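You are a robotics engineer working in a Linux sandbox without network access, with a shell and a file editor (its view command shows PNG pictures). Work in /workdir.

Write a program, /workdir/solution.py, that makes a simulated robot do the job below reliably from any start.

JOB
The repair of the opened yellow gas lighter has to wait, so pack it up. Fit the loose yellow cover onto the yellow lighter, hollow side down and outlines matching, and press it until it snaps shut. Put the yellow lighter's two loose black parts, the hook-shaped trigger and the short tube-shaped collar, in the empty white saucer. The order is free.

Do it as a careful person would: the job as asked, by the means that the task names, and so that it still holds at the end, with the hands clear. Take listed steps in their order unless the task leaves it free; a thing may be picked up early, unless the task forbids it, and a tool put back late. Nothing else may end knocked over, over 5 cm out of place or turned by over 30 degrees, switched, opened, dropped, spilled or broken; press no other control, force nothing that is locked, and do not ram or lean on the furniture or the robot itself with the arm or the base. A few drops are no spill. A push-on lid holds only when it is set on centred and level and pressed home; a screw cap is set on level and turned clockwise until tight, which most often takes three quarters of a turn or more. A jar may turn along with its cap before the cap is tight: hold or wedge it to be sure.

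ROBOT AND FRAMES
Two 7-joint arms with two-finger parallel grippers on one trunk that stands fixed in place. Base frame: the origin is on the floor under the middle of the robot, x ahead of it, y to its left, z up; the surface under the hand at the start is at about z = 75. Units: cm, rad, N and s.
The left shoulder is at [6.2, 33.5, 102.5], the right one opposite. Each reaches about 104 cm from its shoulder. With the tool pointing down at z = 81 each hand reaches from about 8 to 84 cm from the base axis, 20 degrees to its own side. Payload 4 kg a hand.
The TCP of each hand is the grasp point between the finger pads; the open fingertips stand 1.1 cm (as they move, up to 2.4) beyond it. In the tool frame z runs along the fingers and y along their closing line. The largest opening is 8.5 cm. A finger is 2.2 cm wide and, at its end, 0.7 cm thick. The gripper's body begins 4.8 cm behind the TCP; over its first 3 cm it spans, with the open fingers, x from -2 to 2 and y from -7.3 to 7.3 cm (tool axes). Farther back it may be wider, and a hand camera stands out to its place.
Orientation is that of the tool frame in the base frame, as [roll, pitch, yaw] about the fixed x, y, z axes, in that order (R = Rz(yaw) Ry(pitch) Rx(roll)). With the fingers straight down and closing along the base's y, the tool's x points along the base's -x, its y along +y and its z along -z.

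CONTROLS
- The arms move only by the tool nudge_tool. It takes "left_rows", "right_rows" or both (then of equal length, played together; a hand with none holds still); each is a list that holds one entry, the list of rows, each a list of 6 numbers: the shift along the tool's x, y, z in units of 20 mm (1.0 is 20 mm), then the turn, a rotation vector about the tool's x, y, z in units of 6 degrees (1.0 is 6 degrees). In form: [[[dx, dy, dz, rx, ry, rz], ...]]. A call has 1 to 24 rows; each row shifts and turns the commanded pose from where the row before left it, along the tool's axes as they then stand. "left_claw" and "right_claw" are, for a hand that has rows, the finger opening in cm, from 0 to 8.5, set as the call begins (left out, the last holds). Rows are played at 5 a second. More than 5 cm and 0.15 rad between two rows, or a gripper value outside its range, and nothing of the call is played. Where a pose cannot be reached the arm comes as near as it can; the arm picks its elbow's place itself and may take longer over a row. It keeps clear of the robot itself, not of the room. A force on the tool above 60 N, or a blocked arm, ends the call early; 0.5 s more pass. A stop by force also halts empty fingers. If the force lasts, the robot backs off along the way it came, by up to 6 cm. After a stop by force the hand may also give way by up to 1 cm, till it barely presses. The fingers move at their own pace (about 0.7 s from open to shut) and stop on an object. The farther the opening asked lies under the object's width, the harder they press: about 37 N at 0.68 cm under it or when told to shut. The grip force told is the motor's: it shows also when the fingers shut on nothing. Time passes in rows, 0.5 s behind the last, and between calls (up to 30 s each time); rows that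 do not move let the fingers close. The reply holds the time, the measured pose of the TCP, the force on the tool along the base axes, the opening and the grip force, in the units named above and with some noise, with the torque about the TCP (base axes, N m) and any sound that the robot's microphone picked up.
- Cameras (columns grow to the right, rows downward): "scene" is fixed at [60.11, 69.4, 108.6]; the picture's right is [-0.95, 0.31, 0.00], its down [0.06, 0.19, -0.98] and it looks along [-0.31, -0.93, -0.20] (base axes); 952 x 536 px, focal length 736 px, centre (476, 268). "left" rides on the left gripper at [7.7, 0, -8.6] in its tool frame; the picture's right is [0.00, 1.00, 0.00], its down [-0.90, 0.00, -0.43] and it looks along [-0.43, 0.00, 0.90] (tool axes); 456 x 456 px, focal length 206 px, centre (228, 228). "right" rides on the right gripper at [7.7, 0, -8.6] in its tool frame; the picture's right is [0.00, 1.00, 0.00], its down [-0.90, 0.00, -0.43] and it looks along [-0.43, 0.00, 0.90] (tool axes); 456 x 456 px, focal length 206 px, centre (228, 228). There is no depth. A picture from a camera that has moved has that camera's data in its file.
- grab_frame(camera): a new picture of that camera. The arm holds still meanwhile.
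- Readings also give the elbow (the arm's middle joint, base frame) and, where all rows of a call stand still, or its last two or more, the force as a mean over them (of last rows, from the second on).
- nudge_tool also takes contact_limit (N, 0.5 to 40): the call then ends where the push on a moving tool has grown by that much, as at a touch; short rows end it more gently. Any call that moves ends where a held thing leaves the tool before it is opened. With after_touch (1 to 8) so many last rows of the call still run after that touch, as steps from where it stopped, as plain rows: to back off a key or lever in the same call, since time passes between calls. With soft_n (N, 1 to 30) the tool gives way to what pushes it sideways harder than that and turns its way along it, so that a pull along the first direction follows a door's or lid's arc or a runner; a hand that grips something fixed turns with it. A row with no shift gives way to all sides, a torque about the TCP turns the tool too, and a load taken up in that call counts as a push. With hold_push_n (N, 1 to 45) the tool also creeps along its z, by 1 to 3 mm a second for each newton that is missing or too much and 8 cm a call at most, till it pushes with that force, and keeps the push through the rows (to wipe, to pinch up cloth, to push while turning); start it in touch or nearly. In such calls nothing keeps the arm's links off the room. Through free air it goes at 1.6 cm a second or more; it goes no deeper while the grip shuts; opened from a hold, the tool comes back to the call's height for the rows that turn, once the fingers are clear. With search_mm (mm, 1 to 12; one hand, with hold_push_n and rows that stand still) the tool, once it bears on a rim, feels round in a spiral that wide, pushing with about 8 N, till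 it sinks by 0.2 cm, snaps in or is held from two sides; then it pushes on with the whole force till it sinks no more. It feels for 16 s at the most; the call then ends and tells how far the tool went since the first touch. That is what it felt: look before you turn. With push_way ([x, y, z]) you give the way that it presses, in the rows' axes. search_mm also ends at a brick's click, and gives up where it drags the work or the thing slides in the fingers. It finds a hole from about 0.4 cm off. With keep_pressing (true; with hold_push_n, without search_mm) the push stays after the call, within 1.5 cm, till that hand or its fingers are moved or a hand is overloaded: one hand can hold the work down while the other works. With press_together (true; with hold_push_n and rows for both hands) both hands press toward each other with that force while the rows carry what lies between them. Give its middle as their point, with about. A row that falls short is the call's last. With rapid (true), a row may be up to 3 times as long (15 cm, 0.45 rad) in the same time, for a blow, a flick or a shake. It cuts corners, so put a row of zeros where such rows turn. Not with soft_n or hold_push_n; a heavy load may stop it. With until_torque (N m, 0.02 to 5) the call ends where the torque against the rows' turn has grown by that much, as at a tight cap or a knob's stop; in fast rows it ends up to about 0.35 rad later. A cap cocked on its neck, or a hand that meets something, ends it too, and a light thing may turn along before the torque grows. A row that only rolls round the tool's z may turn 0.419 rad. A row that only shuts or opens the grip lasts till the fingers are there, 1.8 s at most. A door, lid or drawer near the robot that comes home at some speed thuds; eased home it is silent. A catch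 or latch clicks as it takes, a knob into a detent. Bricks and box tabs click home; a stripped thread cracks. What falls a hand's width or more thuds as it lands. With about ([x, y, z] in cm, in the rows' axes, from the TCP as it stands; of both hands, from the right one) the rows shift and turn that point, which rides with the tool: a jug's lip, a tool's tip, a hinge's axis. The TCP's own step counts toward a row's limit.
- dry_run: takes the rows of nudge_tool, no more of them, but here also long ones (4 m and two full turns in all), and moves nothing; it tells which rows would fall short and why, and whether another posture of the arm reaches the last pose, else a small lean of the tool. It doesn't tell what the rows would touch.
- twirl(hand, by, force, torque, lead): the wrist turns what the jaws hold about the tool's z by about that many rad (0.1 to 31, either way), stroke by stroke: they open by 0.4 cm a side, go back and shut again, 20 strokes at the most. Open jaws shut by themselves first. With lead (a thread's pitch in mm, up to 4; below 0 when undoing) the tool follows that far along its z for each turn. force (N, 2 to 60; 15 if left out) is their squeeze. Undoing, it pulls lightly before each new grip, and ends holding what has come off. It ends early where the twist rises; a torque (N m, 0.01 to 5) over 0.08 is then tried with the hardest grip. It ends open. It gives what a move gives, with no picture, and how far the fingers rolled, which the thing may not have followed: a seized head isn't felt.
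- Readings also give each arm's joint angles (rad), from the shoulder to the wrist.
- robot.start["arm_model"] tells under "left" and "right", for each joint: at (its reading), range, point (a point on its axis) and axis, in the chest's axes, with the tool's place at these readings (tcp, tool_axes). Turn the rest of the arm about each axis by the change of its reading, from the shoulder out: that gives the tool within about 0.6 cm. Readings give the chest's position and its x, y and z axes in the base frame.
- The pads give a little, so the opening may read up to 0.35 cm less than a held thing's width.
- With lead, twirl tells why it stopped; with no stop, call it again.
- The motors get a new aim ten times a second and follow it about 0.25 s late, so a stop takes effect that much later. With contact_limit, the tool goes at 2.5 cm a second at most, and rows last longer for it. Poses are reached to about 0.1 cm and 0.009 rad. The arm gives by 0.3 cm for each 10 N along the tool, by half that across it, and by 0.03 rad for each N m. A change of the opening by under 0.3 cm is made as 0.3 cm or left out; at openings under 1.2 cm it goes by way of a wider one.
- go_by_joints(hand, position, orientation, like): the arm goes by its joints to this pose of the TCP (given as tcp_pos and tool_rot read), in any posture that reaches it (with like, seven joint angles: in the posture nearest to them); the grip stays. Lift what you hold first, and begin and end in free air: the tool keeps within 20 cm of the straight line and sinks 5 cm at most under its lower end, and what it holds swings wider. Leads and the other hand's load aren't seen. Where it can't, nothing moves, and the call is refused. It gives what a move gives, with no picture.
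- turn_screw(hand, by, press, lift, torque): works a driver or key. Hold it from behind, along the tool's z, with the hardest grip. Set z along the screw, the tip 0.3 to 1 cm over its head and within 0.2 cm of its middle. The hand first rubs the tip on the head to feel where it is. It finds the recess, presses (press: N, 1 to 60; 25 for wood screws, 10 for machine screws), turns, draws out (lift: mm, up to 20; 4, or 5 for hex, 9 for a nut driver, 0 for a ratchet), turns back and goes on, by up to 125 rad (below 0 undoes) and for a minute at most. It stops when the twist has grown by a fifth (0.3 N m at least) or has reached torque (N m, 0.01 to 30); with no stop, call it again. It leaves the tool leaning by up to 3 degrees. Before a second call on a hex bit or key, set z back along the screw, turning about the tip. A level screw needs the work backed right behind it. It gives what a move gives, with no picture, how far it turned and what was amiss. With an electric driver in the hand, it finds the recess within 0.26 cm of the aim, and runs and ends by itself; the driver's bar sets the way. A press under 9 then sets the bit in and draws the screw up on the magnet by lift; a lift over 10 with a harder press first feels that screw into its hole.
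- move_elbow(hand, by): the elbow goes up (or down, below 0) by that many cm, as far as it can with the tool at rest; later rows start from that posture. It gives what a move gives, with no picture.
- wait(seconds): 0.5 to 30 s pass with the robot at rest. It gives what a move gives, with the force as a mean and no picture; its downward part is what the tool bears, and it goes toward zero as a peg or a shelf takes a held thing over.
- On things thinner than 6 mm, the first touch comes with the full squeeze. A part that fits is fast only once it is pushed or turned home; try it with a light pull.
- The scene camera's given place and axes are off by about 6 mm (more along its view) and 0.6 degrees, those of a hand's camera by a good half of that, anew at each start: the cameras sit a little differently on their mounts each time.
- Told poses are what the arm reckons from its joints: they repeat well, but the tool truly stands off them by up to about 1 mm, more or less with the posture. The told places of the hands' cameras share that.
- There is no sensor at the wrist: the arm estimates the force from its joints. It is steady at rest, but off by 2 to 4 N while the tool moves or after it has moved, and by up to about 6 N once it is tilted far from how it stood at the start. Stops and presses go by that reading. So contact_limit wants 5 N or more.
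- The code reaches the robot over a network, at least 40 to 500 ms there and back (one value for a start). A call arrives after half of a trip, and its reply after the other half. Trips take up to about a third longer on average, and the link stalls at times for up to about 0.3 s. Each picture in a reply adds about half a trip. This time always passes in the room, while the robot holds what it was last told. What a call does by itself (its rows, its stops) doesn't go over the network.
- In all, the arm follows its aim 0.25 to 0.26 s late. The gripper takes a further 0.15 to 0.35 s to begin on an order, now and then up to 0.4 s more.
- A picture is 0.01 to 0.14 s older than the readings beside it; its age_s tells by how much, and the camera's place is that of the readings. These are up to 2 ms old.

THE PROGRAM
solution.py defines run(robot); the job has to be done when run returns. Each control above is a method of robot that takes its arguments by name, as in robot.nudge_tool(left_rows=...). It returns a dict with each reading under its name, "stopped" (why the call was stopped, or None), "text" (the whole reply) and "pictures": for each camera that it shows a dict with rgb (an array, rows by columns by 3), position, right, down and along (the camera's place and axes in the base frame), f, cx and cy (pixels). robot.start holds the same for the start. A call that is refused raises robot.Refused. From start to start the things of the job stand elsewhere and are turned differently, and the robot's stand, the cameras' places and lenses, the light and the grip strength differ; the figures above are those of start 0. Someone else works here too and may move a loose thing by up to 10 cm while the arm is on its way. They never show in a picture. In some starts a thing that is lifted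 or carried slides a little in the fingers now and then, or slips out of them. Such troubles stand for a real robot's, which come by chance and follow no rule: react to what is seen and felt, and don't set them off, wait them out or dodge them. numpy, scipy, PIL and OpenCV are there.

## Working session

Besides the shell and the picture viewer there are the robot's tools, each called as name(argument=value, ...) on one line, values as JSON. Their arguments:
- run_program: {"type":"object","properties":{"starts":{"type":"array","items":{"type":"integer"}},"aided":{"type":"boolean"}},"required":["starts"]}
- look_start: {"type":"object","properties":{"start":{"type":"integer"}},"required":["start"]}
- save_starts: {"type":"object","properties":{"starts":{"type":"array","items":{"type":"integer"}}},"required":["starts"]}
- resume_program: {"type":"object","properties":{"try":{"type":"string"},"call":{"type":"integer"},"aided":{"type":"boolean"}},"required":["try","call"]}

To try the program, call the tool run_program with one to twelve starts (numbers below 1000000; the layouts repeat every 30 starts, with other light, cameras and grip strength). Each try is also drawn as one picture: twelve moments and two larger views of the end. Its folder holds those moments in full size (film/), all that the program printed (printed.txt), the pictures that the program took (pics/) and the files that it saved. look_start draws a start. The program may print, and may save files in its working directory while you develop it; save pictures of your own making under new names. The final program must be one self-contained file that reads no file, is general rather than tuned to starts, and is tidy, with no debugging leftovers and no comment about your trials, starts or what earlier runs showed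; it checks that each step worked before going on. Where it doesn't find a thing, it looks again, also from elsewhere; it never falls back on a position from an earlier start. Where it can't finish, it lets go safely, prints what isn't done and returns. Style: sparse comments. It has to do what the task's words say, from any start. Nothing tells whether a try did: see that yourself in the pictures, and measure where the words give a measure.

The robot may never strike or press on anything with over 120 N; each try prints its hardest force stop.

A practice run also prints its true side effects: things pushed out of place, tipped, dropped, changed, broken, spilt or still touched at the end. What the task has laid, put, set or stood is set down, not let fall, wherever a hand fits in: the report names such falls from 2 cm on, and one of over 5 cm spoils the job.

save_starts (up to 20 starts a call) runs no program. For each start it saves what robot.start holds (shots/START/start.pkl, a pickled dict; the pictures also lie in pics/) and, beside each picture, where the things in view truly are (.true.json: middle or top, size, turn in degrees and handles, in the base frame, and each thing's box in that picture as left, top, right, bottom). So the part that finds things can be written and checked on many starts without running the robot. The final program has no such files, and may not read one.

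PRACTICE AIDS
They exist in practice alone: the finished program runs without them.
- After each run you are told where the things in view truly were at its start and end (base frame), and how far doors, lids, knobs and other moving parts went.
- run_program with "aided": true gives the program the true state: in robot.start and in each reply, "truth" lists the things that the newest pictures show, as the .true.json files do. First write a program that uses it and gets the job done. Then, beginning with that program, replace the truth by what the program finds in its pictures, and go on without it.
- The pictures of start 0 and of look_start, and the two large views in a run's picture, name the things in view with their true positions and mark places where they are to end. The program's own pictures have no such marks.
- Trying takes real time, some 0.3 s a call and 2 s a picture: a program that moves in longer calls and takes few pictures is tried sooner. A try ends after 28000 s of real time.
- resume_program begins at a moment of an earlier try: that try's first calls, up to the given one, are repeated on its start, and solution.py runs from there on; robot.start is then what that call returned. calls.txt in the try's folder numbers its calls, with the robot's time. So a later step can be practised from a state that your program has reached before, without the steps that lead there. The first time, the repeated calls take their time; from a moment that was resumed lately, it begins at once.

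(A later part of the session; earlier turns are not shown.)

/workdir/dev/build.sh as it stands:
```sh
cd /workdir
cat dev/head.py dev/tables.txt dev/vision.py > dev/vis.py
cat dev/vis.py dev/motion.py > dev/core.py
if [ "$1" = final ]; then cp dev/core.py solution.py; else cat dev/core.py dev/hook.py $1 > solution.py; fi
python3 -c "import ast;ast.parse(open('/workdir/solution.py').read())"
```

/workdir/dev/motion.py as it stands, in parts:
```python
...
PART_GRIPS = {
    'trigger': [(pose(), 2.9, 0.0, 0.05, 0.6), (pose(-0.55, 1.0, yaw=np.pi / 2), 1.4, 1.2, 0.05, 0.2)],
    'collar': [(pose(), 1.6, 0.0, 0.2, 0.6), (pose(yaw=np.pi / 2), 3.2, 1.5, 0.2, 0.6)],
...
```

```bash
cd /workdir; sed -n 420,725p dev/motion.py
```

```text
        self.set_down(self.home)

    def set_down(self, place):
        arm = self.arm
        if arm.holds() and arm.go(at_height(arm.aim, CARRY), step=1):
            arm.go(at_height(place @ self.grip, CARRY), step=3)
        self.cover = levelled(arm.aim @ np.linalg.inv(self.grip), TABLE)
        arm.let_go()

    def held_cover(self, view):
        """Where the cover sits in the hand, or None if it isn't seen to sit well."""
        to_hand = np.linalg.inv(self.arm.aim)
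        expected, spread = np.linalg.inv(self.grip @ to_hand), (0.3, 0.006, 0.03)
        guesses = [expected] + [seen for _, seen in see_shells(view, 'cover', expected[:2, 3], 2, expected[2, 3])]
        starts = [expected @ levelled(np.linalg.inv(expected) @ guess, 0) for guess in guesses]
        cover, share = max((fit_shell(view, 'cover', start, spread) for start in starts), key=lambda fit: fit[1])
        free_to_roll = fit_shell(view, 'cover', cover, (0.3, 0.1, 0.03))[0]
        if share < 0.38 or tilt(to_hand @ free_to_roll) > 0.1 or mismatch(cover, expected) > 1.2:
            return None
        return self.centre_camera(view, to_hand @ cover)

    def centre_camera(self, view, held):
        """The fingers centre the cover, which tells how far the camera sits to one side."""
        shift = -(held @ self.grip)[1, 3]
        self.arm.camera_shift += shift
        view.position += shift * self.arm.aim[:3, 1]
        return pose(y=shift) @ held

    def sight_both(self):
        """Holds the cover beside the lighter and measures both in one picture."""
        arm = self.arm
        for _ in range(5):
            above = levelled(self.lighter @ self.grip, CARRY)
            for side in sorted((above @ pose(-4, y) for y in (-6.5, 6.5)), key=lambda f: distance(f, arm.aim)):
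                arm.go(side, step=3)
                if not arm.holds():
                    return None
                view = arm.look()
                held = self.held_cover(view)
                seen = best(see_shells(view, 'lighter', self.lighter[:2, 3], 12, spread=(0.07, 0.005, 0.005)))
                if seen is not None:
                    break
            else:
                self.lighter = None
                return None
            moved, self.lighter = mismatch(seen, self.lighter), seen
            if held is None or moved < 1.0:
                return held
        return None

    def lower_cover(self, held):
        """Lowers the cover until it touches and tells whether it lies in its seat."""
        arm, seat = self.arm, self.lighter @ np.linalg.inv(held)
        if not (arm.go(at_height(seat, CARRY), step=2) and arm.go(raised(seat, 1.1)) and arm.holds()):
            return False
        view = arm.look()
        cover, share = fit_shell(view, 'cover', arm.aim @ held, (0.1, 0.006, 0.02))
        if share < 0.28 or mismatch(cover, arm.aim @ held) > 0.15:
            return False
        arm.go(raised(seat, 0.7))
        touched = arm.feel(raised(seat, -0.5), step=0.08)
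        return touched and arm.holds() and -0.2 < arm.aim[2, 3] - seat[2, 3] < 0.5

    def press_with_fingertips(self):
        self.pressed = True
        spot = levelled(self.cover @ pose(-0.8, -0.4) @ self.flip, HOVER)
        self.arm.go(spot, claw=0)
        self.arm.go(at_height(spot, TABLE + 5.2))
        for force in (30, 40):
            if not self.body.snapped:
                self.arm.feel(at_height(spot, TABLE + 2), force, step=0.15)
        self.arm.go(spot)

    def check(self):
        """After the snap the cover has to lie on the lighter, with none of the works showing."""
        place = self.lighter[:2, 3], 12, self.lighter[2, 3]
        for height in (10, 16):
            view = self.arm.look_down_on(self.lighter, height)
            if see_shells(view, 'cover', *place) and not see_shells(view, 'lighter', *place):
                return True
        return False


class PartsJob:
    def __init__(self, body, survey):
        self.body, self.survey = body, survey
        self.saucer = None
        self.last_places = {name: [] for name in PART_SHAPES}
        self.missed_spots = []

    def run(self):
        """Returns the names of the parts that aren't in the saucer."""
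        tries = dict.fromkeys(PART_SHAPES, 15)
        arm = None
        while True:
            stowed = self.inspect_saucer(arm)
            missing = [name for name in PART_SHAPES if name not in (stowed or ())]
            name = next((name for name in missing if tries[name] > 0), None)
            if stowed is None or name is None:
                return missing
            tries[name] -= 1
            sighted = self.find(name)
            if sighted is None:
                tries[name] = tries[name] - 4 if self.tip_over(name) else 0
                continue
            grip, part, plan = sighted
            arm = grip.arm
            if grip.hazard and tries[name] % 5:
                self.push_clear(part, plan, arm)
            elif self.pick(grip):
                self.lay_in_saucer(arm)
            self.last_places[name] = [levelled(arm.aim, TABLE)]
            self.survey.forget()

    def inspect_saucer(self, arm):
        known = [] if self.saucer is None else [self.saucer]
        for guess in itertools.chain(known, self.survey.sightings(see_saucers)):
            for _ in range(2):
                view = (arm or self.body.nearest_arm(guess)).look_down_on(guess, 16)
                saucer = best(see_saucers(view, guess[:2, 3], 12, 0.65))
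                if saucer is None:
                    break
                if distance(saucer, guess) < 3:
                    self.saucer = saucer
                    return parts_in_saucer(view, saucer)
                guess = saucer
        return None

    def over_saucer(self, arm, z):
        above = pose(*self.saucer[:2, 3], z, arm.bearing(self.saucer))
        return arm.eased(above)

    def delivery_effort(self, arm):
        reach = np.linalg.norm(self.saucer[:2, 3] - arm.shoulder[:2])
        return 0.15 * max(reach - 62, 0) + 0.5 * arm.strain(self.over_saucer(arm, CARRY))

    def rim_overlap(self, hand, opening):
        """How far the fingers, which thicken toward the hand, would come down on the saucer."""
        upper = fingertips(hand @ pose(z=SAUCER_HEIGHT), opening, opening + 1.5)
        points = np.vstack([fingertips(hand, opening), upper])[:, :2]
        return max(SAUCER_RADIUS + 0.3 - np.linalg.norm(points - self.saucer[:2, 3], axis=1).min(), 0)

    def choose_grip(self, name, part, plan=None):
        """The grip that is safest, easiest to reach and has most room."""
        delivery = {arm: self.delivery_effort(arm) for arm in self.body.arms}
        options = []
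        for place, width, cost, most_roll, most_pitch in PART_GRIPS[name]:
            spot = levelled(part @ place, TABLE + 0.5)
            opening = width + 1.7
            cost += 0.8 * sum(distance(spot, m) < 1.5 and abs(spot[:, 0] @ m[:, 0]) > 0.8 for m in self.missed_spots)
            if plan is not None:
                room = (width / 2 + 0.5, opening / 2 + 0.9)
                fingers = plan.box(spot, (-1.3, 1.3), room) | plan.box(spot, (-1.3, 1.3), (-room[1], -room[0]))
                cost += 8 * np.maximum.reduce([plan.yellow, plan.dark, 0.5 * plan.white])[fingers].mean()
            for arm, flip, roll, pitch in itertools.product(
                    self.body.arms, FLIPS, (0, 0.12, -0.12), (0, 0.15, 0.3, -0.15, -0.3, -0.45, -0.6)):
                hand = spot @ flip @ pose(lean=(roll, pitch)) @ pose(x=-0.9 * pitch, z=1.9)
                hazard = 3 * (abs(roll) > most_roll or pitch * flip[0, 0] > most_pitch)
                hazard += 20 * self.rim_overlap(hand, opening)
                effort = (arm.strain(hand) + 2 * abs(pitch) + 6 * abs(roll) + delivery[arm]
                          + 0.01 * min(distance(hand, arm.aim), 30) + 0.05 * abs(arm.twist(hand) - arm.twist(arm.aim)))
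                options.append(Grip(cost + hazard + effort, hazard, arm, hand, opening, spot))
        return min(options, key=lambda grip: grip.cost)

    def outside_saucer(self, frames):
        return (frame for frame in frames if distance(frame, self.saucer) > SAUCER_RADIUS - 1)

    def sightings(self, name):
        """Places from the survey that hold up from high above, where a tall thing hides its own dark foot."""
        for part in self.outside_saucer(self.survey.sightings(lambda view, *area: see_parts(view, name, *area))):
            arm = self.choose_grip(name, part).arm
            for _ in range(3):
                found = see_parts(arm.look_down_on(part, SAFE_HEIGHT), name, part[:2, 3], 10)
                seen = min(self.outside_saucer(f for _, f in found), key=lambda f: distance(f, part), default=None)
                if seen is None:
                    break
                if distance(seen, part) < 2:
                    yield seen
                    break
                part = seen

    def look_at(self, name, part, arm, hand):
        """Looks for a part from right above its grip and, failing that, from higher up."""
        arm.travel(at_height(hand, HOVER), claw=8.5)
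        frames, plan = confirm_parts(arm.look(), name, part[:2, 3])
        if not list(self.outside_saucer(frames)):
            frames, plan = confirm_parts(arm.look_down_on(part, 15), name, part[:2, 3])
        return next(self.outside_saucer(frames), None), plan

    def find(self, name):
        """Follows sightings of a part until a close look shows it where it was expected."""
        for part in itertools.chain(self.outside_saucer(self.last_places[name]), self.sightings(name)):
            grip = self.choose_grip(name, part)
            for _ in range(4):
                arm = grip.arm
                seen, plan = self.look_at(name, part, arm, grip.hand)
                if seen is None:
                    break
                grip = self.choose_grip(name, seen, plan)
                if grip.arm is arm and distance(seen, part) < 1.5:
                    return grip, seen, plan
                part = seen
        return None

    def outward(self, frame):
        return (frame[:2, 3] - self.saucer[:2, 3]) / distance(frame, self.saucer)

    def tip_over(self, name):
        """Sweeps flat what stands where a part was lost, since on its edge or end it isn't recognised."""
        swept = False
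        for place in self.last_places[name]:
            arm = self.body.nearest_arm(place)
            for guess in self.outside_saucer(see_dark_spots(arm.look_down_on(place, 20), place, 15)[:3]):
                for spot in see_dark_spots(arm.look_down_on(guess, 16), guess, 2)[:1]:
                    way = spot[:2, 1] * np.copysign(1, spot[:2, 1] @ (self.outward(spot) + (1, 0)))
                    arm.sweep(arm.pointing_at(spot, TABLE + SAUCER_HEIGHT + 0.25), -2.8 * way, 1.2 * way)
                    swept = True
        self.survey.forget()
        return swept

    def push_clear(self, part, plan, arm):
        """Pushes a part that can't be gripped safely to a better place."""
        clutter = np.maximum(plan.yellow, plan.dark) * plan.seen * ~plan.within(part, 2.8)
        options = []
        for yaw in np.arange(24) * np.pi / 12:
            lane = pose(*part[:2, 3], TABLE + 2.4, yaw)
            way, goal = lane[:2, 1], lane @ pose(y=7)
            hand = arm.pointing_at(lane, TABLE + 0.2)
            aside = max(self.rim_overlap(pose(*(step * way)) @ hand, 0) for step in range(-4, 6))
            cost = (4 * aside + arm.strain(hand) + 30 * clutter[plan.box(lane, (-2, 2), (-5, 9))].mean()
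                    + 0.2 * arm.strain(arm.pointing_at(goal, TABLE)) + 5 * max(TABLE_EDGE + 6 - goal[0, 3], 0)
                    - min(distance(goal, self.saucer), 14))
            options.append((cost, pose(*(aside * self.outward(part))) @ hand, way))
        _, hand, way = min(options, key=lambda option: option[0])
        arm.sweep(hand, -4 * way, 5 * way)

    def pick(self, grip):
        arm, opening = grip.arm, grip.opening
        landing = raised(grip.hand, TABLE - fingertips(grip.hand, opening)[:, 2].min())
        arm.go(at_height(landing, HOVER), claw=opening)
        touched = arm.go(raised(landing, 2.0)) and arm.feel(raised(landing, -0.8), step=0.14)
        if touched and arm.aim[2, 3] < landing[2, 3] + 0.45:
            arm.go(at_height(landing, arm.aim[2, 3] + 0.1 + tip_reach(opening - 1.7) - tip_reach(opening)))
            arm.set_claw(0)
            if arm.holds() and arm.go(raised(arm.aim, 3.4), step=1) and arm.holds():
                return True
        self.missed_spots.append(grip.spot)
        arm.release()
        return False

    def lay_in_saucer(self, arm):
        z = arm.aim[2, 3]
        shifts = iter([(-8, 0), (0, 9), (0, -9), (8, 0)])
        shift = (0, 0)
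        for _ in range(8):
            hand = self.over_saucer(arm, z)
            camera = (hand @ arm.mount)[:2, 3] - hand[:2, 3]
            arm.go(pose(*(shift - 0.8 * camera)) @ hand, step=3)
            if not arm.holds():
                break
            view = arm.look()
            saucer = best(see_saucers(view, self.saucer[:2, 3], 12, 0.45))
            if saucer is None:
                shift = next(shifts, None)
                if shift is None:
                    break
                continue
            moved, self.saucer, shift = distance(saucer, self.saucer), saucer, (0, 0)
            if moved < 2:
                arm.go(self.free_spot(arm, view, z), step=2)
                break
        arm.let_go()

    def free_spot(self, arm, view, z):
        """A hand pose near the saucer's middle that keeps part and fingers off what lies there."""
        plan = Plan(view, TABLE + 1.0, 0.15, self.saucer[:2, 3], 9)
        taken = plan.dark * plan.seen * plan.within(self.saucer, 5.5)
        centred = self.over_saucer(arm, z)
        centred = pose(*(1.9 * centred[:2, 2])) @ centred
        half = arm.opening / 2 + 1.3
        options = []
        for x, y in itertools.product(np.arange(-2, 2.1, 0.5), np.arange(-3, 3.1, 0.5)):
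            level = pose(*self.saucer[:2, 3], 0, angles(centred)[0]) @ pose(x, y)
            overlap = taken[plan.box(level, (-2.3, 2.3), (-half, half))].sum() * plan.cell ** 2
            cost = 2 * overlap + abs(np.hypot(x, y) - 1.5) + 0.5 * abs(x)
            options.append((cost, pose(*(level[:2, 3] - self.saucer[:2, 3])) @ centred))
        return min(options, key=lambda option: option[0])[1]


def run(robot):
    body = Body(robot)
    survey = Survey(body)
    closed, missing = False, list(PART_SHAPES)
    try:
        closed = CoverJob(body, survey).run()
        missing = PartsJob(body, survey).run()
    except robot.Refused as refusal:
        print(f'The robot refused a move: {refusal}')
    for arm in body.arms:
        if arm.holds():
            arm.put_down()
        arm.park()
    if not closed:
        print("Not done: the cover isn't snapped onto the lighter.")
    for name in missing:
        print(f"Not done: the {name} isn't in the saucer.")
```

```bash
cd /workdir; cat dev/vision.py; cat dev/tables.txt; cat dev/x13.py; cat dev/hook.py; ls runs | tail -5
```

```text
# The loose parts as they lie, with x along the finger pads of their best grip.
TRIGGER = np.array([
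    (0.05, 1.44), (-0.32, 1.2), (-1.04, 1.19), (-1.12, 0.2), (-1.08, -0.26), (-2.27, -0.24),
    (-2.27, -0.6), (-1.09, -0.62), (-0.71, -1.07), (-0.69, -1.45), (2.3, -1.43), (2.3, -1.09),
    (0.61, -1.04), (0.19, -0.53), (0, 0.13), (0, 0.84),
])
COLLAR = np.array([(-1.4, -0.8), (1.4, -0.8), (1.4, 0.8), (-1.4, 0.8)])
PART_SHAPES = {'trigger': TRIGGER, 'collar': COLLAR}
PART_HEIGHTS = {'trigger': 0.8, 'collar': 1.7}


def turn(vector):
    return Rotation.from_rotvec(vector).as_matrix()


def wrap(angle):
    return (angle + np.pi) % (2 * np.pi) - np.pi


def pose(x=0.0, y=0.0, z=0.0, yaw=0.0, lean=(0.0, 0.0)):
    result = np.eye(4)
    result[:3, :3] = turn([*lean, 0]) @ turn([0, 0, yaw])
    result[:3, 3] = x, y, z
    return result


def angles(frame):
    """The yaw and the lean that pose() would take."""
    axis = np.cross([0, 0, 1], frame[:3, 2])
    lean = axis / np.sinc(np.arctan2(np.linalg.norm(axis), frame[2, 2]) / np.pi)
    level = turn(-lean) @ frame[:3, :3]
    return np.arctan2(level[1, 0], level[0, 0]), lean[:2]


def tilt(frame):
    return np.linalg.norm(angles(frame)[1])


def placed(frame, points):
    return points @ frame[:3, :3].T + frame[:3, 3]


def at_height(frame, z):
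    return pose(z=z - frame[2, 3]) @ frame


def raised(frame, by):
    return pose(z=by) @ frame


def levelled(frame, z):
    return pose(*frame[:2, 3], z, np.arctan2(frame[1, 0], frame[0, 0]))


def distance(a, b):
    return np.linalg.norm(a[:2, 3] - b[:2, 3])


def mismatch(a, b):
    """How far the ends of a shell lie apart between two poses, seen from above."""
    ends = np.array([(-7.8, 0, 0), (7.8, 0, 0)])
    return np.linalg.norm((placed(a, ends) - placed(b, ends))[:, :2], axis=1).max()


def ramp(value, low, high):
    return np.clip((value - low) / (high - low), 0, 1)


def disc(radius):
    return cv2.getStructuringElement(cv2.MORPH_ELLIPSE, (2 * round(radius) + 1,) * 2)


class View:
    """A picture of a hand camera."""

    def __init__(self, picture, opening):
        self.rgb = picture['rgb'].astype(np.float32)
        self.position = np.array(picture['position'], float)
        u, _, vt = np.linalg.svd(np.c_[picture['right'], picture['down'], picture['along']])
        self.axes = u @ vt
        self.frame = np.block([[self.axes, self.position[:, None]], [0, 0, 0, 1]])
        self.focal = picture['f']
        self.centre = np.array([picture['cx'], picture['cy']]) - 0.5
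        self.clear = self.beside_gripper(opening)
        red, green, blue = np.moveaxis(self.rgb, 2, 0)
        self.warmth = red - blue
        table = green[green > 1.15 * red + 10]
        self.table_level = np.median(table) if table.size > 2000 else 0.6 * np.median(green)

    def beside_gripper(self, opening):
        tip = np.interp(opening, [0, 4.2, 5.6, 8.5], [0, 34, 47, 76])
        top = np.interp(opening, [0, 4.2, 8.5], [12, 13, 24])
        side = np.array([(0, 135), (tip - 2, 135), (tip - 9, 55), (tip - 9, top), (tip + 30, top),
                         (tip + 55, 62), (tip + 115, 72), (260, 135), (260, 260), (0, 260)])
        mask = np.ones(self.rgb.shape[:2], np.uint8)
        for sign in (1, -1):
            corners = side * (sign, 1) * self.focal / 206 + self.centre
            cv2.fillPoly(mask, [corners.round().astype(np.int32)], 0)
        return mask

    def project(self, points):
        local = (points - self.position) @ self.axes
        return self.centre + self.focal * local[..., :2] / np.maximum(local[..., 2:], 0.1)

    def sample(self, image, pixels, order=1):
        return map_coordinates(image, [pixels[..., 1], pixels[..., 0]], order=order)


class Plan:
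    """A view laid flat on a level plane, with how yellow, dark and white each cell is.

    In an overexposed view yellow may be washed out to white. Dark is measured against the ground around,
    which counts as at most so much brighter than the table.
    """

    def __init__(self, view, z, cell, centre, reach, brighter=1.1):
        steps = np.arange(-reach, reach, cell)
        self.x, self.y = np.meshgrid(centre[0] + steps, centre[1] + steps)
        self.z, self.cell = z, cell
        pixels = view.project(np.dstack([self.x, self.y, np.full_like(self.x, z)])).astype(np.float32)
        rgb = cv2.remap(view.rgb, pixels, None, cv2.INTER_LINEAR, borderMode=cv2.BORDER_REPLICATE)
        self.seen = (cv2.remap(view.clear, pixels, None, cv2.INTER_NEAREST) > 0) & (self.x > TABLE_EDGE)
        red, green, blue = np.moveaxis(rgb, 2, 0)
        self.value = value = rgb.max(2)
        washed_out = ramp(red, 240, 250) * ramp(view.table_level, 155, 175)
        self.yellow = np.maximum(ramp(red - blue, 20, 45) * ramp(green - blue, 5, 20), washed_out)
        ground = cv2.morphologyEx(cv2.blur(value, (3, 3)), cv2.MORPH_CLOSE, disc(1.8 / cell))
        ground = np.clip(ground, 1, brighter * view.table_level)
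        self.dark = ramp(value / ground, 0.85, 0.6) * ramp(red - blue, 45, 25)
        self.white = ramp(red / (green + 1), 0.8, 0.9) * ramp(blue / view.table_level, 0.6, 0.8)

    def stencil(self, rings, margin):
        half = int((np.linalg.norm(rings[0], axis=1).max() + margin) / self.cell) + 2
        size = 2 * half + 1
        inside = np.zeros((4 * size, 4 * size), np.uint8)
        cv2.fillPoly(inside, [(4 * (ring / self.cell + half) + 1.5).round().astype(np.int32) for ring in rings], 1)
        gap = cv2.distanceTransform(1 - inside, cv2.DIST_L2, 3) * self.cell / 4
        around = (gap > 0.25 * margin) & (gap < margin)
        weights = (inside / inside.sum() - around / around.sum()).astype(np.float32)
        return 16 * cv2.resize(weights, (size, size), interpolation=cv2.INTER_AREA)

    def matches(self, cue, rings, margin, least, turns=60, faces=(1,)):
        """Where the cue fills a shape and not its surroundings: (score, pose), the best first."""
        field = np.where(self.seen, cue - 0.5, 0).astype(np.float32)
        scores = np.full(field.shape, -1.0, np.float32)
        choice = np.zeros(field.shape, int)
        options = [pose(yaw=2 * np.pi * i / turns) @ np.diag([1, face, 1, 1])
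                   for face in faces for i in range(turns)]
        for i, option in enumerate(options):
            stencil = self.stencil([ring[:, :2] @ option[:2, :2].T for ring in rings], margin)
            score = cv2.filter2D(field, -1, stencil, borderType=cv2.BORDER_CONSTANT)
            choice[score > scores] = i
            scores = np.maximum(scores, score)
        found = []
        while len(found) < 6 and scores.max() > least:
            spot = np.unravel_index(scores.argmax(), scores.shape)
            frame = pose(self.x[spot], self.y[spot], self.z) @ options[choice[spot]]
            found.append((scores[spot], frame))
            scores[self.within(frame, max(2.0, 0.7 * np.ptp(rings[0][:, 1])))] = -1
        return found

    def parts(self, name, least):
        faces = (1, -1) if name == 'trigger' else (1,)
        return self.matches(self.dark, [PART_SHAPES[name]], 0.7, least, faces=faces)

    def within(self, frame, radius):
        return np.hypot(self.x - frame[0, 3], self.y - frame[1, 3]) < radius

    def box(self, frame, x_range, y_range):
        offset = np.dstack([self.x - frame[0, 3], self.y - frame[1, 3]])
        x, y = np.moveaxis(offset @ frame[:2, :2], 2, 0)
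        return (x > x_range[0]) & (x < x_range[1]) & (y > y_range[0]) & (y < y_range[1])


def edge_samples(ring):
    """Points every quarter centimetre along a ring, each followed by its outward normal."""
    samples = []
    for a, b in zip(ring, np.roll(ring, -1, axis=0)):
        dx, dy = (b - a)[:2]
        length = np.hypot(dx, dy)
        count = max(1, round(length / 0.25))
        samples += [[*(a + (b - a) * (i + 0.5) / count), dy / length, -dx / length] for i in range(count)]
    return np.array(samples)


def shell_edges():
    outer, hole = edge_samples(SHELL), edge_samples(FINGER_HOLE)
    barrel = outer[:, 0] > 6.7
    flame_lever = (abs(outer[:, 0] + 1.9) < 0.5) & (outer[:, 1] < 0)
    guard = (hole[:, 0] > 1.1) & (hole[:, 1] > 0.3)
    return {'cover': np.vstack([outer, hole]),
            'lighter': np.vstack([outer[~barrel & ~flame_lever], hole[guard]])}


EDGES = shell_edges()


def silhouette(view, name, frame):
    """The shell's edge in the picture, and the outward normals there."""
    edges = EDGES[name]
    xy, (wall, radius, foot), normal = edges[:, :2], edges[:, 2:5].T, edges[:, 5:]
    up = 1 if name == 'cover' else -1
    eye = (view.position - frame[:3, 3]) @ frame[:3, :3]
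    slope = np.maximum(up * ((xy - eye[:2]) * normal).sum(1) / eye[2], 0)
    secant = np.hypot(1, slope)
    z = np.where(slope > 0, wall + radius * slope / secant, foot)
    points = np.c_[xy - normal * (radius * (1 - 1 / secant))[:, None], up * z]
    pixels = view.project(placed(frame, points))
    along = view.project(placed(frame, points + 0.05 * np.c_[-normal[:, 1], normal[:, 0], 0 * z])) - pixels
    along /= np.linalg.norm(along, axis=1, keepdims=True) + 1e-9
    return pixels, np.c_[-along[:, 1], along[:, 0]]


def edge_offsets(view, pixels, normals, reach):
    """How far out the yellow ends along each normal, and where that can be told."""
    steps = np.arange(-reach - 2, reach + 2.01, 0.5)
    profile = view.sample(view.warmth, pixels[:, None] + normals[:, None] * steps[:, None])
    fall = -2 * gaussian_filter1d(profile, 1.0, axis=1, order=1)
    rows = np.arange(len(pixels))
    peak = (fall * np.exp(-0.5 * (steps / (0.8 * reach)) ** 2))[:, 4:-4].argmax(1) + 4
    for _ in range(2):
        peak += np.array([fall[rows, peak + k] for k in (-1, 0, 1)]).argmax(0) - 1
    a, b, c = (fall[rows, peak + k] for k in (-1, 0, 1))
    offsets = steps[peak] + 0.5 * np.clip(0.5 * (a - c) / (a - 2 * b + c - 1e-6), -1, 1)
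    outside = pixels + normals * (offsets[:, None] + 3)
    usable = ((b > 8) & (view.sample(view.clear, outside, 0) > 0) & (view.sample(view.clear, pixels, 0) > 0)
              & (view.sample(view.warmth, outside) < 35) & (view.sample(view.rgb.min(2), outside) < 235))
    return offsets, usable


def fit_shell(view, name, start, spread, bloom=0.4):
    """The pose at which the shell's edge meets the picture, and the share of the edge that does.

    The spread tells how unsure the height, roll and pitch of the starting pose are, the bloom by how
    many pixels the yellow may run over its edge.
    """
    def moved(v):
        return start @ pose(*v[:4], v[4:6])

    values = np.zeros(7)  # shift, yaw, lean, bloom in pixels
    prior = np.array([3, 3, spread[0], 0.5, *spread[1:], bloom]) ** -2.0
    for reach in (10, 10, 8, 6, 5, 4, 3, 2.5, 2.5, 2.5):
        pixels, normals = silhouette(view, name, moved(values))
        errors, usable = edge_offsets(view, pixels + normals * values[6], normals, reach)
        slopes = [((silhouette(view, name, moved(values + step))[0] - pixels) * normals).sum(1) / 1e-4
                  for step in 1e-4 * np.eye(7)[:6]]
        jacobian = np.array(slopes + [np.ones(len(pixels))])
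        weights = usable / (1 + (errors / (0.4 * reach - 0.6)) ** 2) ** 2 / max(0.3, reach / 6) ** 2
        values += np.linalg.solve((jacobian * weights) @ jacobian.T + np.diag(prior),
                                  (jacobian * weights) @ errors - prior * values)
    strayed = np.linalg.norm(values[:3]) > 2.5 or abs(values[6]) > 1.5
    return moved(values), 0 if strayed else np.mean(usable & (abs(errors) < 0.7))


def patch(view, frame, x_range, y_range, z):
    """Over a level patch of a shell: where it is in view, and where it is bright or, in shadow, deep yellow."""
    x, y = np.meshgrid(np.linspace(*x_range, 8), np.linspace(*y_range, 6))
    pixels = view.project(placed(frame, np.dstack([x, y, np.full_like(x, z)])))
    red, warmth = view.sample(view.rgb[..., 0], pixels), view.sample(view.warmth, pixels)
    return view.sample(view.clear, pixels, 0) > 0, (red > view.table_level) | (warmth > 0.65 * red)


def is_open(view, frame):
    """The open lighter shows its black igniter."""
    seen, yellow = patch(view, frame, (-1.8, -0.4), (0.4, 1.0), 0.3)
    return seen.mean() > 0.5 and yellow.mean() < 0.5


def could_be_cover(view, frame):
    """Unlike a chance fit on the open lighter, the cover has a plain back and lies about level lengthwise."""
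    seen, yellow = patch(view, frame, (-3, -0.6), (-0.6, 1.0), 0.8)
    return abs(frame[2, 0]) < 0.16 and (seen & ~yellow).mean() < 0.12


def see_shells(view, name, centre, reach, z=None, spread=(0.8, 0.005, 0.005)):
    """The cover or the open lighter near a place: (score, pose), the best first."""
    if z is None:
        z = TABLE + (SHELL_DEPTH if name == 'lighter' else 0)
    plan = Plan(view, z + (0.4 if name == 'cover' else -0.1), 0.25, centre, reach + 9)
    found = []
    for score, frame in plan.matches(plan.yellow, [SHELL, FINGER_HOLE], 1.2, 0.35):
        if np.linalg.norm(frame[:2, 3] - centre[:2]) < 1.4 * reach:
            fitted, share = fit_shell(view, name, at_height(frame, z), spread)
            needed = 0.4 if name == 'lighter' or could_be_cover(view, fitted) else 0.75
            if share > needed and is_open(view, fitted) == (name == 'lighter'):
                found.append((score + share, fitted))
    return sorted(found, key=lambda item: -item[0])


def best(found):
    return found[0][1] if found else None


def see_cover(view, centre, lighter):
    """The cover in any lean, also where it lies askew on the lighter so that their yellow runs together."""
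    cover = best(see_shells(view, 'cover', centre, 12, spread=(0.8, 0.1, 0.1)))
    if is_open(view, lighter) or (cover is not None and distance(cover, lighter) > 5):
        return cover
    starts = [lighter @ pose(x, y, 0.15, lean=(-0.3 * y, 0)) for x in (-0.6, 0.6) for y in (-0.8, 0.8)]
    starts += [] if cover is None else [cover]
    fits = [fit_shell(view, 'cover', start, (0.05, 0.15, 0.04), bloom=0.05) for start in starts]
    cover, share = max(fits, key=lambda fit: fit[1] - tilt(fit[0]) / 10 - abs(fit[0][2, 3] - lighter[2, 3]) / 10)
    return cover if share > 0.3 and not is_open(view, cover) else None


def see_saucers(view, centre, reach, least=0.7):
    plan = Plan(view, TABLE + SAUCER_HEIGHT, 0.15, centre, reach + 9)
    rim = SAUCER_RADIUS * np.array([(np.cos(a), np.sin(a)) for a in np.arange(0, 2 * np.pi, 0.1)])
    return plan.matches(plan.white, [rim], 1.2, least, turns=1)


def see_parts(view, name, centre, reach):
    return Plan(view, TABLE + PART_HEIGHTS[name] / 2, 0.15, centre, reach + 3, brighter=1.3).parts(name, 0.45)


def confirm_parts(view, name, centre):
    """The poses near a place where a dark thing of the part's shape and size lies, and their plan."""
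    plan = Plan(view, TABLE + PART_HEIGHTS[name] / 2, 0.1, centre, 15)
    rivals = [match for other in PART_SHAPES if other != name for match in plan.parts(other, 0.6)]
    _, blobs = cv2.connectedComponents(((plan.dark > 0.7) & plan.seen).astype(np.uint8))
    frames = []
    for score, frame in plan.parts(name, 0.62):
        beaten = any(rival > score and distance(place, frame) < 2 for rival, place in rivals)
        area = np.isin(blobs, blobs[plan.within(frame, 1.0) & (blobs > 0)]).sum() * plan.cell ** 2
        if not beaten and 2.5 < area < 8.5:
            frames.append(frame)
    return frames, plan


def see_dark_spots(view, place, reach):
    """Dark things of about a part's size near a place, the nearest first, with x along their length."""
    plan = Plan(view, TABLE + 1.2, 0.1, place[:2, 3], reach + 5)
    count, blobs = cv2.connectedComponents(((plan.dark > 0.7) & plan.seen).astype(np.uint8))
    spots = []
    for index in range(1, count):
        points = np.c_[plan.x[blobs == index], plan.y[blobs == index]]
        if 1.3 < len(points) * plan.cell ** 2 < 8.5 and np.ptp(points, axis=0).max() < 6.5:
            dx, dy = np.linalg.eigh(np.cov(points.T))[1][:, 1]
            spots.append(pose(*points.mean(0), TABLE, np.arctan2(dy, dx)))
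    return sorted((spot for spot in spots if distance(spot, place) < reach), key=lambda spot: distance(spot, place))


def parts_in_saucer(view, saucer):
    plan = Plan(view, TABLE + 1.0, 0.1, saucer[:2, 3], 10)
    inside = plan.within(saucer, SAUCER_RADIUS - 0.8) & plan.seen
    # An overexposed saucer is brighter than the picture can tell.
    white = np.clip(1.8 * view.table_level, np.median(plan.value[inside]), 370)
    plan.dark = inside * ramp(plan.value / white, 0.65, 0.5)
    area = plan.dark.sum() * plan.cell ** 2
    if area < 2.0:
        return set()
    if area > 6.7:
        return set(PART_SHAPES)
    return {max(PART_SHAPES, key=lambda name: plan.parts(name, -1)[0][0])}
SHELL = np.array([
    (-7.84, -0.89, 0.31, 0.49, 0), (-7.81, -1.45, 0.31, 0.49, 0), (-7.56, -1.9, 0.3, 0.49, 0),
    (-6.98, -2.12, 0.31, 0.48, 0), (-6.07, -2.19, 0.29, 0.48, 0), (-5.07, -2.21, 0.27, 0.49, 0),
    (-4.07, -2.2, 0.27, 0.5, 0), (-3.07, -2.16, 0.27, 0.51, 0), (-2.07, -2.07, 0.28, 0.52, 0),
    (-1.07, -1.99, 0.27, 0.53, 0), (-0.07, -2.01, 0.27, 0.54, 0), (0.93, -2.01, 0.28, 0.53, 0),
    (1.93, -1.96, 0.28, 0.52, 0), (2.92, -1.86, 0.3, 0.51, 0), (3.92, -1.76, 0.3, 0.49, 0),
    (4.92, -1.62, 0.15, 0.46, 0), (5.74, -1.51, 0.02, 0.43, 0), (5.89, -1.19, 0, 0.43, 0),
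    (6.83, -1.17, 0, 0.44, 0), (7.75, -1.15, 0.08, 0.46, 0), (8.01, -0.5, 0.15, 0.47, 0.6),
    (7.8, 0.18, 0.11, 0.44, 0), (6.83, 0.24, 0.07, 0.41, 0), (5.46, 0.25, 0.09, 0.39, 0),
    (5.22, 0.41, 0.11, 0.37, 0), (5.01, 0.96, 0.12, 0.35, 0), (4.7, 1.51, 0.14, 0.33, 0),
    (4.28, 1.88, 0.17, 0.32, 0), (3.78, 2.12, 0.19, 0.32, 0), (3.13, 2.25, 0.19, 0.33, 0),
    (2.13, 2.25, 0.18, 0.34, 0), (1.13, 2.2, 0.23, 0.37, 0), (-0.07, 2.09, 0.32, 0.42, 0),
    (-1.07, 1.98, 0.31, 0.44, 0), (-2.07, 1.87, 0.3, 0.45, 0), (-3.07, 1.76, 0.29, 0.46, 0),
    (-4.08, 1.61, 0.29, 0.46, 0), (-5.08, 1.44, 0.3, 0.46, 0), (-6.08, 1.24, 0.31, 0.46, 0),
    (-7.03, 1.01, 0.32, 0.46, 0), (-7.56, 0.8, 0.31, 0.47, 0), (-7.79, 0.33, 0.31, 0.47, 0),
    (-7.81, -0.21, 0.32, 0.48, 0),
])
FINGER_HOLE = np.array([
    (0.59, 0.3, 0.59, 0.44, 0.49), (0.63, 1, 0.52, 0.43, 0.53), (0.78, 1.6, 0.38, 0.41, 0.43),
    (1.02, 1.87, 0.22, 0.38, 0), (1.93, 1.91, 0.16, 0.38, 0), (2.93, 1.93, 0.15, 0.37, 0),
    (3.62, 1.81, 0.15, 0.36, 0), (4.1, 1.56, 0.13, 0.34, 0), (4.47, 1.15, 0.08, 0.31, 0),
    (4.75, 0.51, 0.12, 0.32, 0), (4.85, -0.06, 0.23, 0.34, 0), (4.68, -0.41, 0.33, 0.36, 0.47),
    (4.14, -0.56, 0.43, 0.38, 0.48), (2.93, -0.74, 0.5, 0.4, 0.46), (1.93, -0.86, 0.54, 0.41, 0.47),
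    (1.37, -0.81, 0.58, 0.42, 0.5), (0.87, -0.56, 0.6, 0.43, 0.45), (0.62, -0.15, 0.6, 0.44, 0.49),
])


class _Done(Exception): pass
def run(robot):
    body = Body(robot); survey = Survey(body); job = PartsJob(body, survey)
    rng = np.random.default_rng(int(robot.start['left_tcp_pos'][0] * 100))
    name = NAME
    for other in list(PART_SHAPES):
        if other != name: job.last_places.pop(other)
    ev = []; tilts = []
    def truth(n): return next((t for t in body.readings.get('truth', []) if t['name'] == n), None)
    def fetch():
        for k in range(14, 8, -1):
            job.inspect_saucer(None)
            s = job.find(name)
            if s is None:
                ev.append('notfound')
                if job.tip_over(name): ev.append('tipped'); continue
                return None
            grip, part, plan = s
            ev.append('r%.1f' % distance(part, job.saucer))
            if grip.hazard and k % 5:
                job.push_clear(part, plan, grip.arm); ev.append('push(%.1f)' % grip.hazard)
            else:
                ok = job.pick(grip); ev.append('%s%s%.1f' % ('PICK' if ok else 'miss', grip.arm.side[0], grip.opening))
                if ok: return grip.arm
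            job.last_places[name] = [levelled(grip.arm.aim, TABLE)]; survey.forget()
    _n2 = Body.nudge
    def nd(self, **a):
        _n2(self, **a)
        if 'passed' in str(self.readings['stopped']): ev.append('FORCE')
    Body.nudge = nd
    _sc = Arm.set_claw
    def sc(self, o):
        t = next((t for t in robot.grab_frame(camera=self.side)['truth'] if t['name'] == 'parts saucer'), None)
        if t and t['tilt'] > 1: ev.append('TILT%d' % t['tilt'])
        _sc(self, o)
    Arm.set_claw = sc
    for i in range(N + 1):
        arm = fetch()
        print(' '.join(ev), _f(job.saucer)); ev.clear()
        if arm is None or i == N: break
        while True:
            a, r = rng.uniform(0, 6.28), rng.uniform(9.1, 9.8)
            xy = job.saucer[:2, 3] + r * np.array([np.cos(a), np.sin(a)])
            hand = arm.eased(pose(*xy, arm.aim[2, 3] - 0.6, arm.bearing(job.saucer) + rng.uniform(-1.6, 1.6)))
            if 23.5 < xy[0] < 52 and xy[1] < job.saucer[1, 3] + 5 and arm.strain(hand) < 3: break
        hand = pose(*(1.9 * hand[:2, 2])) @ hand
        arm.go(hand, step=3); arm.set_claw(arm.opening + 1.0); arm.go(at_height(arm.aim, HOVER))
        job.last_places[name] = [levelled(arm.aim, TABLE)]
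    if arm: arm.let_go()


# ---- practice instrumentation ----
import pickle as _pk
np.set_printoptions(precision=2, suppress=True, linewidth=200)
_LOG = []; _TR = open('trace.txt', 'w')
def _f(v):
    if isinstance(v, np.ndarray) and v.shape == (4, 4):
        y, l = np.arctan2(v[1, 0], v[0, 0]), angles(v)[1]
        return '<%.2f %.2f %.2f y%.1f l%.1f,%.1f>' % (*v[:3, 3], np.degrees(y), *np.degrees(l))
    if isinstance(v, (list, tuple)): return '(' + ' '.join(_f(x) for x in v) + ')'
    if isinstance(v, Arm): return v.side
    if isinstance(v, (float, np.floating)): return '%.2f' % v
    if isinstance(v, (View, Plan)): return '#%s' % getattr(v, 'n', '')
    if isinstance(v, (CoverJob, PartsJob, Survey)) or callable(v): return ''
    return str(v)
def _t(*a): print(*a, file=_TR, flush=True)
def _wrap(owner, name, post=None):
    fn = owner[name] if isinstance(owner, dict) else getattr(owner, name)
    def w(*a, **k):
        r = fn(*a, **k)
        _t(name, _f(a), {x: _f(y) for x, y in k.items()} or '', '->', _f(r), post(*a) if post else '')
        return r
    if isinstance(owner, dict): owner[name] = w
    else: setattr(owner, name, w)
def _st(arm, *a):
    r = arm.body.readings
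    tr = ' '.join('%s%s/%s/%s' % (t['name'].split()[-1][:3], t['centre'], t['yaw'], t['tilt']) for t in r.get('truth', []) if t['name'] in ('lighter cover', 'gas lighter')) if arm.aim[2, 3] < 80 else ''
    return 't%.0f z%.2f o%.2f g%.0f F%s %s %s %s' % (r['time'], arm.read('tcp_pos')[2], arm.opening, arm.read('finger_force'), arm.read('contact_force'), (r['stopped'] or '').split('): ')[-1][:32], r.get('heard') or '', tr) + ' J' + str(np.array(arm.read('joint angles'))) + ' E' + str(np.array(arm.read('elbow')).round())
_look = Arm.look
def _l(self):
    v = _look(self); v.n = len(_LOG)
    _LOG.append(dict(tag=self.side, opening=self.opening, hand=self.aim, pic=dict(rgb=v.rgb.astype(np.uint8), position=v.position, right=v.axes[:, 0], down=v.axes[:, 1], along=v.axes[:, 2], f=v.focal, cx=228., cy=228.)))
    _t('look', v.n, _f(self.aim)); return v
Arm.look = _l
for _n in ('go', 'set_claw'): _wrap(Arm, _n, _st)
for _n in ('see_shells', 'see_cover', 'see_saucers', 'see_parts', 'confirm_parts', 'parts_in_saucer', 'see_dark_spots'): _wrap(globals(), _n)
for _n in ('pick', 'held_cover', 'sight_both', 'lower_cover', 'check', 'press_with_fingertips', 'pull_clear', 'clearance', 'take_sighting'): _wrap(CoverJob, _n, lambda j, *a: '| %s %s rise%.2f shift%.2f' % (j.arm.side, 'flip' if j.flip[0, 0] < 0 else '', j.arm.camera_rise, j.arm.camera_shift))
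for _n in ('pick', 'find', 'push_clear', 'tip_over'): _wrap(PartsJob, _n)
_nudge = Body.nudge
def _nd(self, **a):
    _nudge(self, **a)
    if 'short' in self.readings['text'] or 'reach' in self.readings['text']: _t('TEXT', self.readings['text'][:400].replace('\n', ' '))
Body.nudge = _nd
_trav = Arm.travel
def _tv(self, *a, **k):
    if self.winding > 1.25: _t('WOUND', self.side, _f(self.aim), self.read('joint angles'))
    _trav(self, *a, **k)
Arm.travel = _tv
_park = Arm.park
def _pk2(self):
    n = self.body.readings['time']; _park(self); _t('parked', self.side, self.read('joint angles'), _f(self.aim))
Arm.park = _pk2
_run = run
def run(robot):
    try: _run(robot)
    finally: _pk.dump(_LOG, open('log.pkl', 'wb')); print('pictures', len(_LOG))
068_start4
068_start5
069_start2
069_start4
069_start5
```

```bash
cd /workdir; sed -i 's/pose(-0.55, 1.0, yaw=np.pi \/ 2), 1.4, 1.2/pose(-0.55, 1.2, yaw=np.pi \/ 2), 1.4, 1.2/' dev/motion.py; grep -n "0.55, 1" dev/motion.py; echo "NAME='collar'; N=6" > dev/x13a.py; cat dev/x13.py >> dev/x13a.py; sh dev/build.sh dev/x13a.py; wc -l solution.py
```

```text
20:    'trigger': [(pose(), 2.9, 0.0, 0.05, 0.6), (pose(-0.55, 1.2, yaw=np.pi / 2), 1.4, 1.2, 0.05, 0.2)],
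1235 solution.py
```

run_program(starts=[2,4,5], aided=true)

```text
start 2: the program ran to its end; ended at 234 s after 144 calls; force stops 0; side effects: none; picture: runs/070_start2/film.png
truly, at the start (base frame, cm): gas lighter middle [38.1, 5.5, 75.7], turned 0.0 degrees; lighter trigger middle [24.5, -11.2, 75.4], turned -25.0 degrees; parts saucer middle [39.4, -30.6, 76.0], turned -164.0 degrees; lighter collar middle [69.0, -6.6, 75.9], turned -174.0 degrees; lighter cover middle [37.5, 18.7, 75.5], turned -90.0 degrees; tape roll middle [62.2, 29.5, 76.3], turned -70.0 degrees; lace mat middle [65.0, 5.0, 75.0], its own corners [[52.6, 22.3, 75.0], [52.6, -12.4, 75.0], [77.4, -12.4, 75.0], [77.4, 22.3, 75.0]], 100% lying open; nozzle insulator middle [58.7, -0.5, 75.4], turned -62.0 degrees; ignition wire middle [35.5, 5.8, 76.1]; gas hose middle [34.8, 5.5, 75.6]; yellow lighter igniter button middle [32.7, 6.1, 75.9], slid to -0.0 (shut 0.0, open 0.4); yellow lighter gas lever middle [31.6, 5.1, 76.1], slid to -0.0 (shut 0.0, open 0.4); yellow lighter flame lever middle [30.7, 3.8, 75.9], turned to 0.0 degrees (shut -14.0, open 14.0); small screwdriver middle [62.5, -5.7, 75.8], turned 51.0 degrees; case screw middle [71.6, 0.4, 75.2], turned -117.0 degrees; spare slide catch middle [76.0, 7.4, 75.3], turned 16.0 degrees
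truly, at the end (base frame, cm): gas lighter middle [38.1, 5.5, 75.7], turned 0.0 degrees; lighter trigger middle [24.5, -11.2, 75.4], turned -25.0 degrees; parts saucer middle [39.4, -30.6, 76.0], turned -164.0 degrees; lighter collar middle [30.8, -33.1, 76.6], turned -52.0 degrees; pliers middle [54.8, 51.2, 75.8], turned -22.0 degrees; tweezers middle [55.5, 42.6, 75.4], turned -8.0 degrees; tweezer arm middle [55.0, 43.1, 75.4], turned to -0.0 degrees (shut 0.0, open 4.0); lighter cover middle [37.5, 18.7, 75.5], turned -90.0 degrees; candle snuffer middle [53.6, -56.7, 76.6], turned -78.0 degrees; yellow lighter flame lever middle [30.7, 3.8, 75.9], turned to 0.0 degrees (shut -14.0, open 14.0); yellow lighter gas lever middle [31.6, 5.1, 76.1], slid to -0.0 (shut 0.0, open 0.4); ignition wire middle [35.5, 5.8, 76.1]; tape roll middle [62.2, 29.5, 76.3], turned -70.0 degrees
truly, parts that move: yellow lighter igniter button slides from 0 (shut) to 4 (open) mm: -0 at the start, -0 to -0 on the way, -0 at the end; yellow lighter gas lever slides from 0 (shut) to 4 (open) mm: -0 at the start, -0 to -0 on the way, -0 at the end; yellow lighter flame lever turns from -14 (shut) to 14 (open) degrees: 0 at the start, 0 to 0 on the way, 0 at the end; tweezer arm turns from 0 (shut) to 4 (open) degrees: -0 at the start, -0 to -0 on the way, -0 at the end
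r37.8 PICKr3.3 <39.73 -30.40 77.00 y0.0 l0.0,0.0>
r10.1 PICKr4.9 <39.73 -30.40 77.00 y0.0 l0.0,0.0>
r11.6 PICKr3.3 <39.73 -30.40 77.00 y0.0 l0.0,0.0>
notfound <39.73 -30.40 77.00 y0.0 l0.0,0.0>

start 4: the program ran to its end; ended at 295 s after 162 calls; force stops 0; side effects: none; picture: runs/070_start4/film.png
truly, at the start (base frame, cm): gas lighter middle [38.1, 0.5, 75.7], turned 0.0 degrees; lighter trigger middle [28.1, -27.2, 75.4], turned 154.0 degrees; parts saucer middle [31.4, -46.0, 76.0], turned 32.0 degrees; lighter collar middle [69.0, -11.6, 75.9], turned -174.0 degrees; ignition wire middle [35.5, 0.8, 76.1]; gas hose middle [34.8, 0.5, 75.6]; yellow lighter gas lever middle [31.6, 0.1, 76.1], slid to -0.0 (shut 0.0, open 0.4); yellow lighter flame lever middle [30.7, -1.2, 75.9], turned to 0.0 degrees (shut -14.0, open 14.0); lighter cover middle [37.5, 13.7, 75.5], turned -90.0 degrees; nozzle insulator middle [58.7, -5.5, 75.4], turned -62.0 degrees; small screwdriver middle [62.5, -10.7, 75.8], turned 51.0 degrees; can cap middle [75.0, -53.0, 91.1], turned 110.0 degrees; lace mat middle [65.0, 0.0, 75.0], its own corners [[52.6, 17.3, 75.0], [52.6, -17.4, 75.0], [77.4, -17.4, 75.0], [77.4, 17.3, 75.0]], 100% lying open; spare screw middle [61.5, 16.4, 75.2], turned -133.0 degrees; candle snuffer middle [53.6, -61.7, 76.6], turned -78.0 degrees
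truly, at the end (base frame, cm): gas lighter middle [38.1, 0.5, 75.7], turned 0.0 degrees; lighter trigger middle [28.1, -27.2, 75.4], turned 154.0 degrees; parts saucer middle [31.0, -46.1, 76.0], turned 43.0 degrees; lighter collar middle [41.3, -42.5, 75.7], turned 174.0 degrees; candle snuffer middle [53.6, -61.7, 76.6], turned -78.0 degrees; sponge middle [63.0, -66.0, 76.6]; pliers middle [54.8, 46.2, 75.8], turned -22.0 degrees; small screwdriver middle [62.5, -10.7, 75.8], turned 51.0 degrees; butane can middle [75.0, -53.0, 82.8], turned 110.0 degrees; tweezers middle [55.5, 37.6, 75.4], turned -8.0 degrees; can cap middle [75.0, -53.0, 91.1], turned 110.0 degrees; tweezer arm middle [55.0, 38.1, 75.4], turned to -0.0 degrees (shut 0.0, open 4.0); nozzle insulator middle [58.7, -5.5, 75.4], turned -62.0 degrees; lighter cover middle [37.5, 13.7, 75.5], turned -90.0 degrees; ignition wire middle [35.5, 0.8, 76.1]
truly, parts that move: yellow lighter gas lever slides from 0 (shut) to 4 (open) mm: -0 at the start, -0 to -0 on the way, -0 at the end; yellow lighter flame lever turns from -14 (shut) to 14 (open) degrees: 0 at the start, 0 to 0 on the way, 0 at the end; tweezer arm turns from 0 (shut) to 4 (open) degrees: -0 at the start, -0 to -0 on the way, -0 at the end
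r50.5 PICKr3.3 <31.45 -45.59 77.00 y0.0 l0.0,0.0>
r9.2 push(23.2) r14.1 PICKr3.3 <31.45 -45.74 77.00 y0.0 l0.0,0.0>
r11.1 PICKr3.3 <31.45 -45.59 77.00 y0.0 l0.0,0.0>
r9.0 push(5.4) r12.9 PICKr3.3 <31.45 -45.59 77.00 y0.0 l0.0,0.0>
r9.6 push(7.3) r13.8 PICKr3.3 <31.45 -45.59 77.00 y0.0 l0.0,0.0>
r9.7 TILT20 PICKr4.9 <31.45 -45.59 77.00 y0.0 l0.0,0.0>
r10.1 PICKr3.3 <31.15 -45.74 77.00 y0.0 l0.0,0.0>

start 5: the program ran to its end; ended at 385 s after 228 calls; force stops 0; side effects: none; picture: runs/070_start5/film.png
truly, at the start (base frame, cm): gas lighter middle [43.1, 5.5, 75.7], turned 0.0 degrees; lighter trigger middle [39.4, -7.7, 75.4], turned 110.0 degrees; parts saucer middle [40.0, -40.4, 76.0], turned 164.0 degrees; lighter collar middle [74.0, -6.6, 75.9], turned -174.0 degrees; lighter cover middle [42.5, 18.7, 75.5], turned -90.0 degrees; ignition wire middle [40.5, 5.8, 76.1]; gas hose middle [39.8, 5.5, 75.6]; yellow lighter igniter button middle [37.7, 6.1, 75.9], slid to -0.0 (shut 0.0, open 0.4); yellow lighter gas lever middle [36.6, 5.1, 76.1], slid to -0.0 (shut 0.0, open 0.4); yellow lighter flame lever middle [35.7, 3.8, 75.9], turned to 0.0 degrees (shut -14.0, open 14.0); tape roll middle [67.2, 29.5, 76.3], turned -70.0 degrees; lace mat middle [70.0, 5.0, 75.0], its own corners [[57.6, 22.3, 75.0], [57.6, -12.4, 75.0], [82.4, -12.4, 75.0], [82.4, 22.3, 75.0]], 100% lying open; small screwdriver middle [67.5, -5.7, 75.8], turned 51.0 degrees; tweezers middle [60.5, 42.6, 75.4], turned -8.0 degrees; tweezer arm middle [60.0, 43.1, 75.4], turned to -0.0 degrees (shut 0.0, open 4.0); spare slide catch middle [81.0, 7.4, 75.3], turned 16.0 degrees
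truly, at the end (base frame, cm): gas lighter middle [43.1, 5.5, 75.7], turned 0.0 degrees; lighter trigger middle [39.4, -7.7, 75.4], turned 110.0 degrees; parts saucer middle [40.0, -40.4, 76.0], turned 164.0 degrees; lighter collar middle [34.2, -49.1, 75.7], turned -120.0 degrees; candle snuffer middle [58.6, -56.7, 76.6], turned -78.0 degrees; sponge middle [68.0, -61.0, 76.6]; pliers middle [59.8, 51.2, 75.8], turned -22.0 degrees; tweezers middle [60.5, 42.6, 75.4], turned -8.0 degrees; tweezer arm middle [60.0, 43.1, 75.4], turned to -0.0 degrees (shut 0.0, open 4.0); lighter cover middle [42.5, 18.7, 75.5], turned -90.0 degrees
truly, parts that move: yellow lighter igniter button slides from 0 (shut) to 4 (open) mm: -0 at the start, -0 to -0 on the way, -0 at the end; yellow lighter gas lever slides from 0 (shut) to 4 (open) mm: -0 at the start, -0 to -0 on the way, -0 at the end; yellow lighter flame lever turns from -14 (shut) to 14 (open) degrees: 0 at the start, 0 to 0 on the way, 0 at the end; tweezer arm turns from 0 (shut) to 4 (open) degrees: -0 at the start, -0 to -0 on the way, -0 at the end
r47.8 PICKr3.3 <39.97 -40.72 77.00 y0.0 l0.0,0.0>
r9.3 push(2.5) r13.3 PICKr3.3 <39.97 -40.72 77.00 y0.0 l0.0,0.0>
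r9.8 PICKr3.3 <39.97 -40.72 77.00 y0.0 l0.0,0.0>
r8.9 push(4.3) r8.0 push(48.5) r11.8 PICKr3.3 <39.97 -40.72 77.00 y0.0 l0.0,0.0>
r13.3 PICKr3.3 <39.97 -40.72 77.00 y0.0 l0.0,0.0>
r12.9 PICKr3.3 <39.97 -40.72 77.00 y0.0 l0.0,0.0>
r10.7 PICKr3.3 <39.97 -40.72 77.00 y0.0 l0.0,0.0>
```

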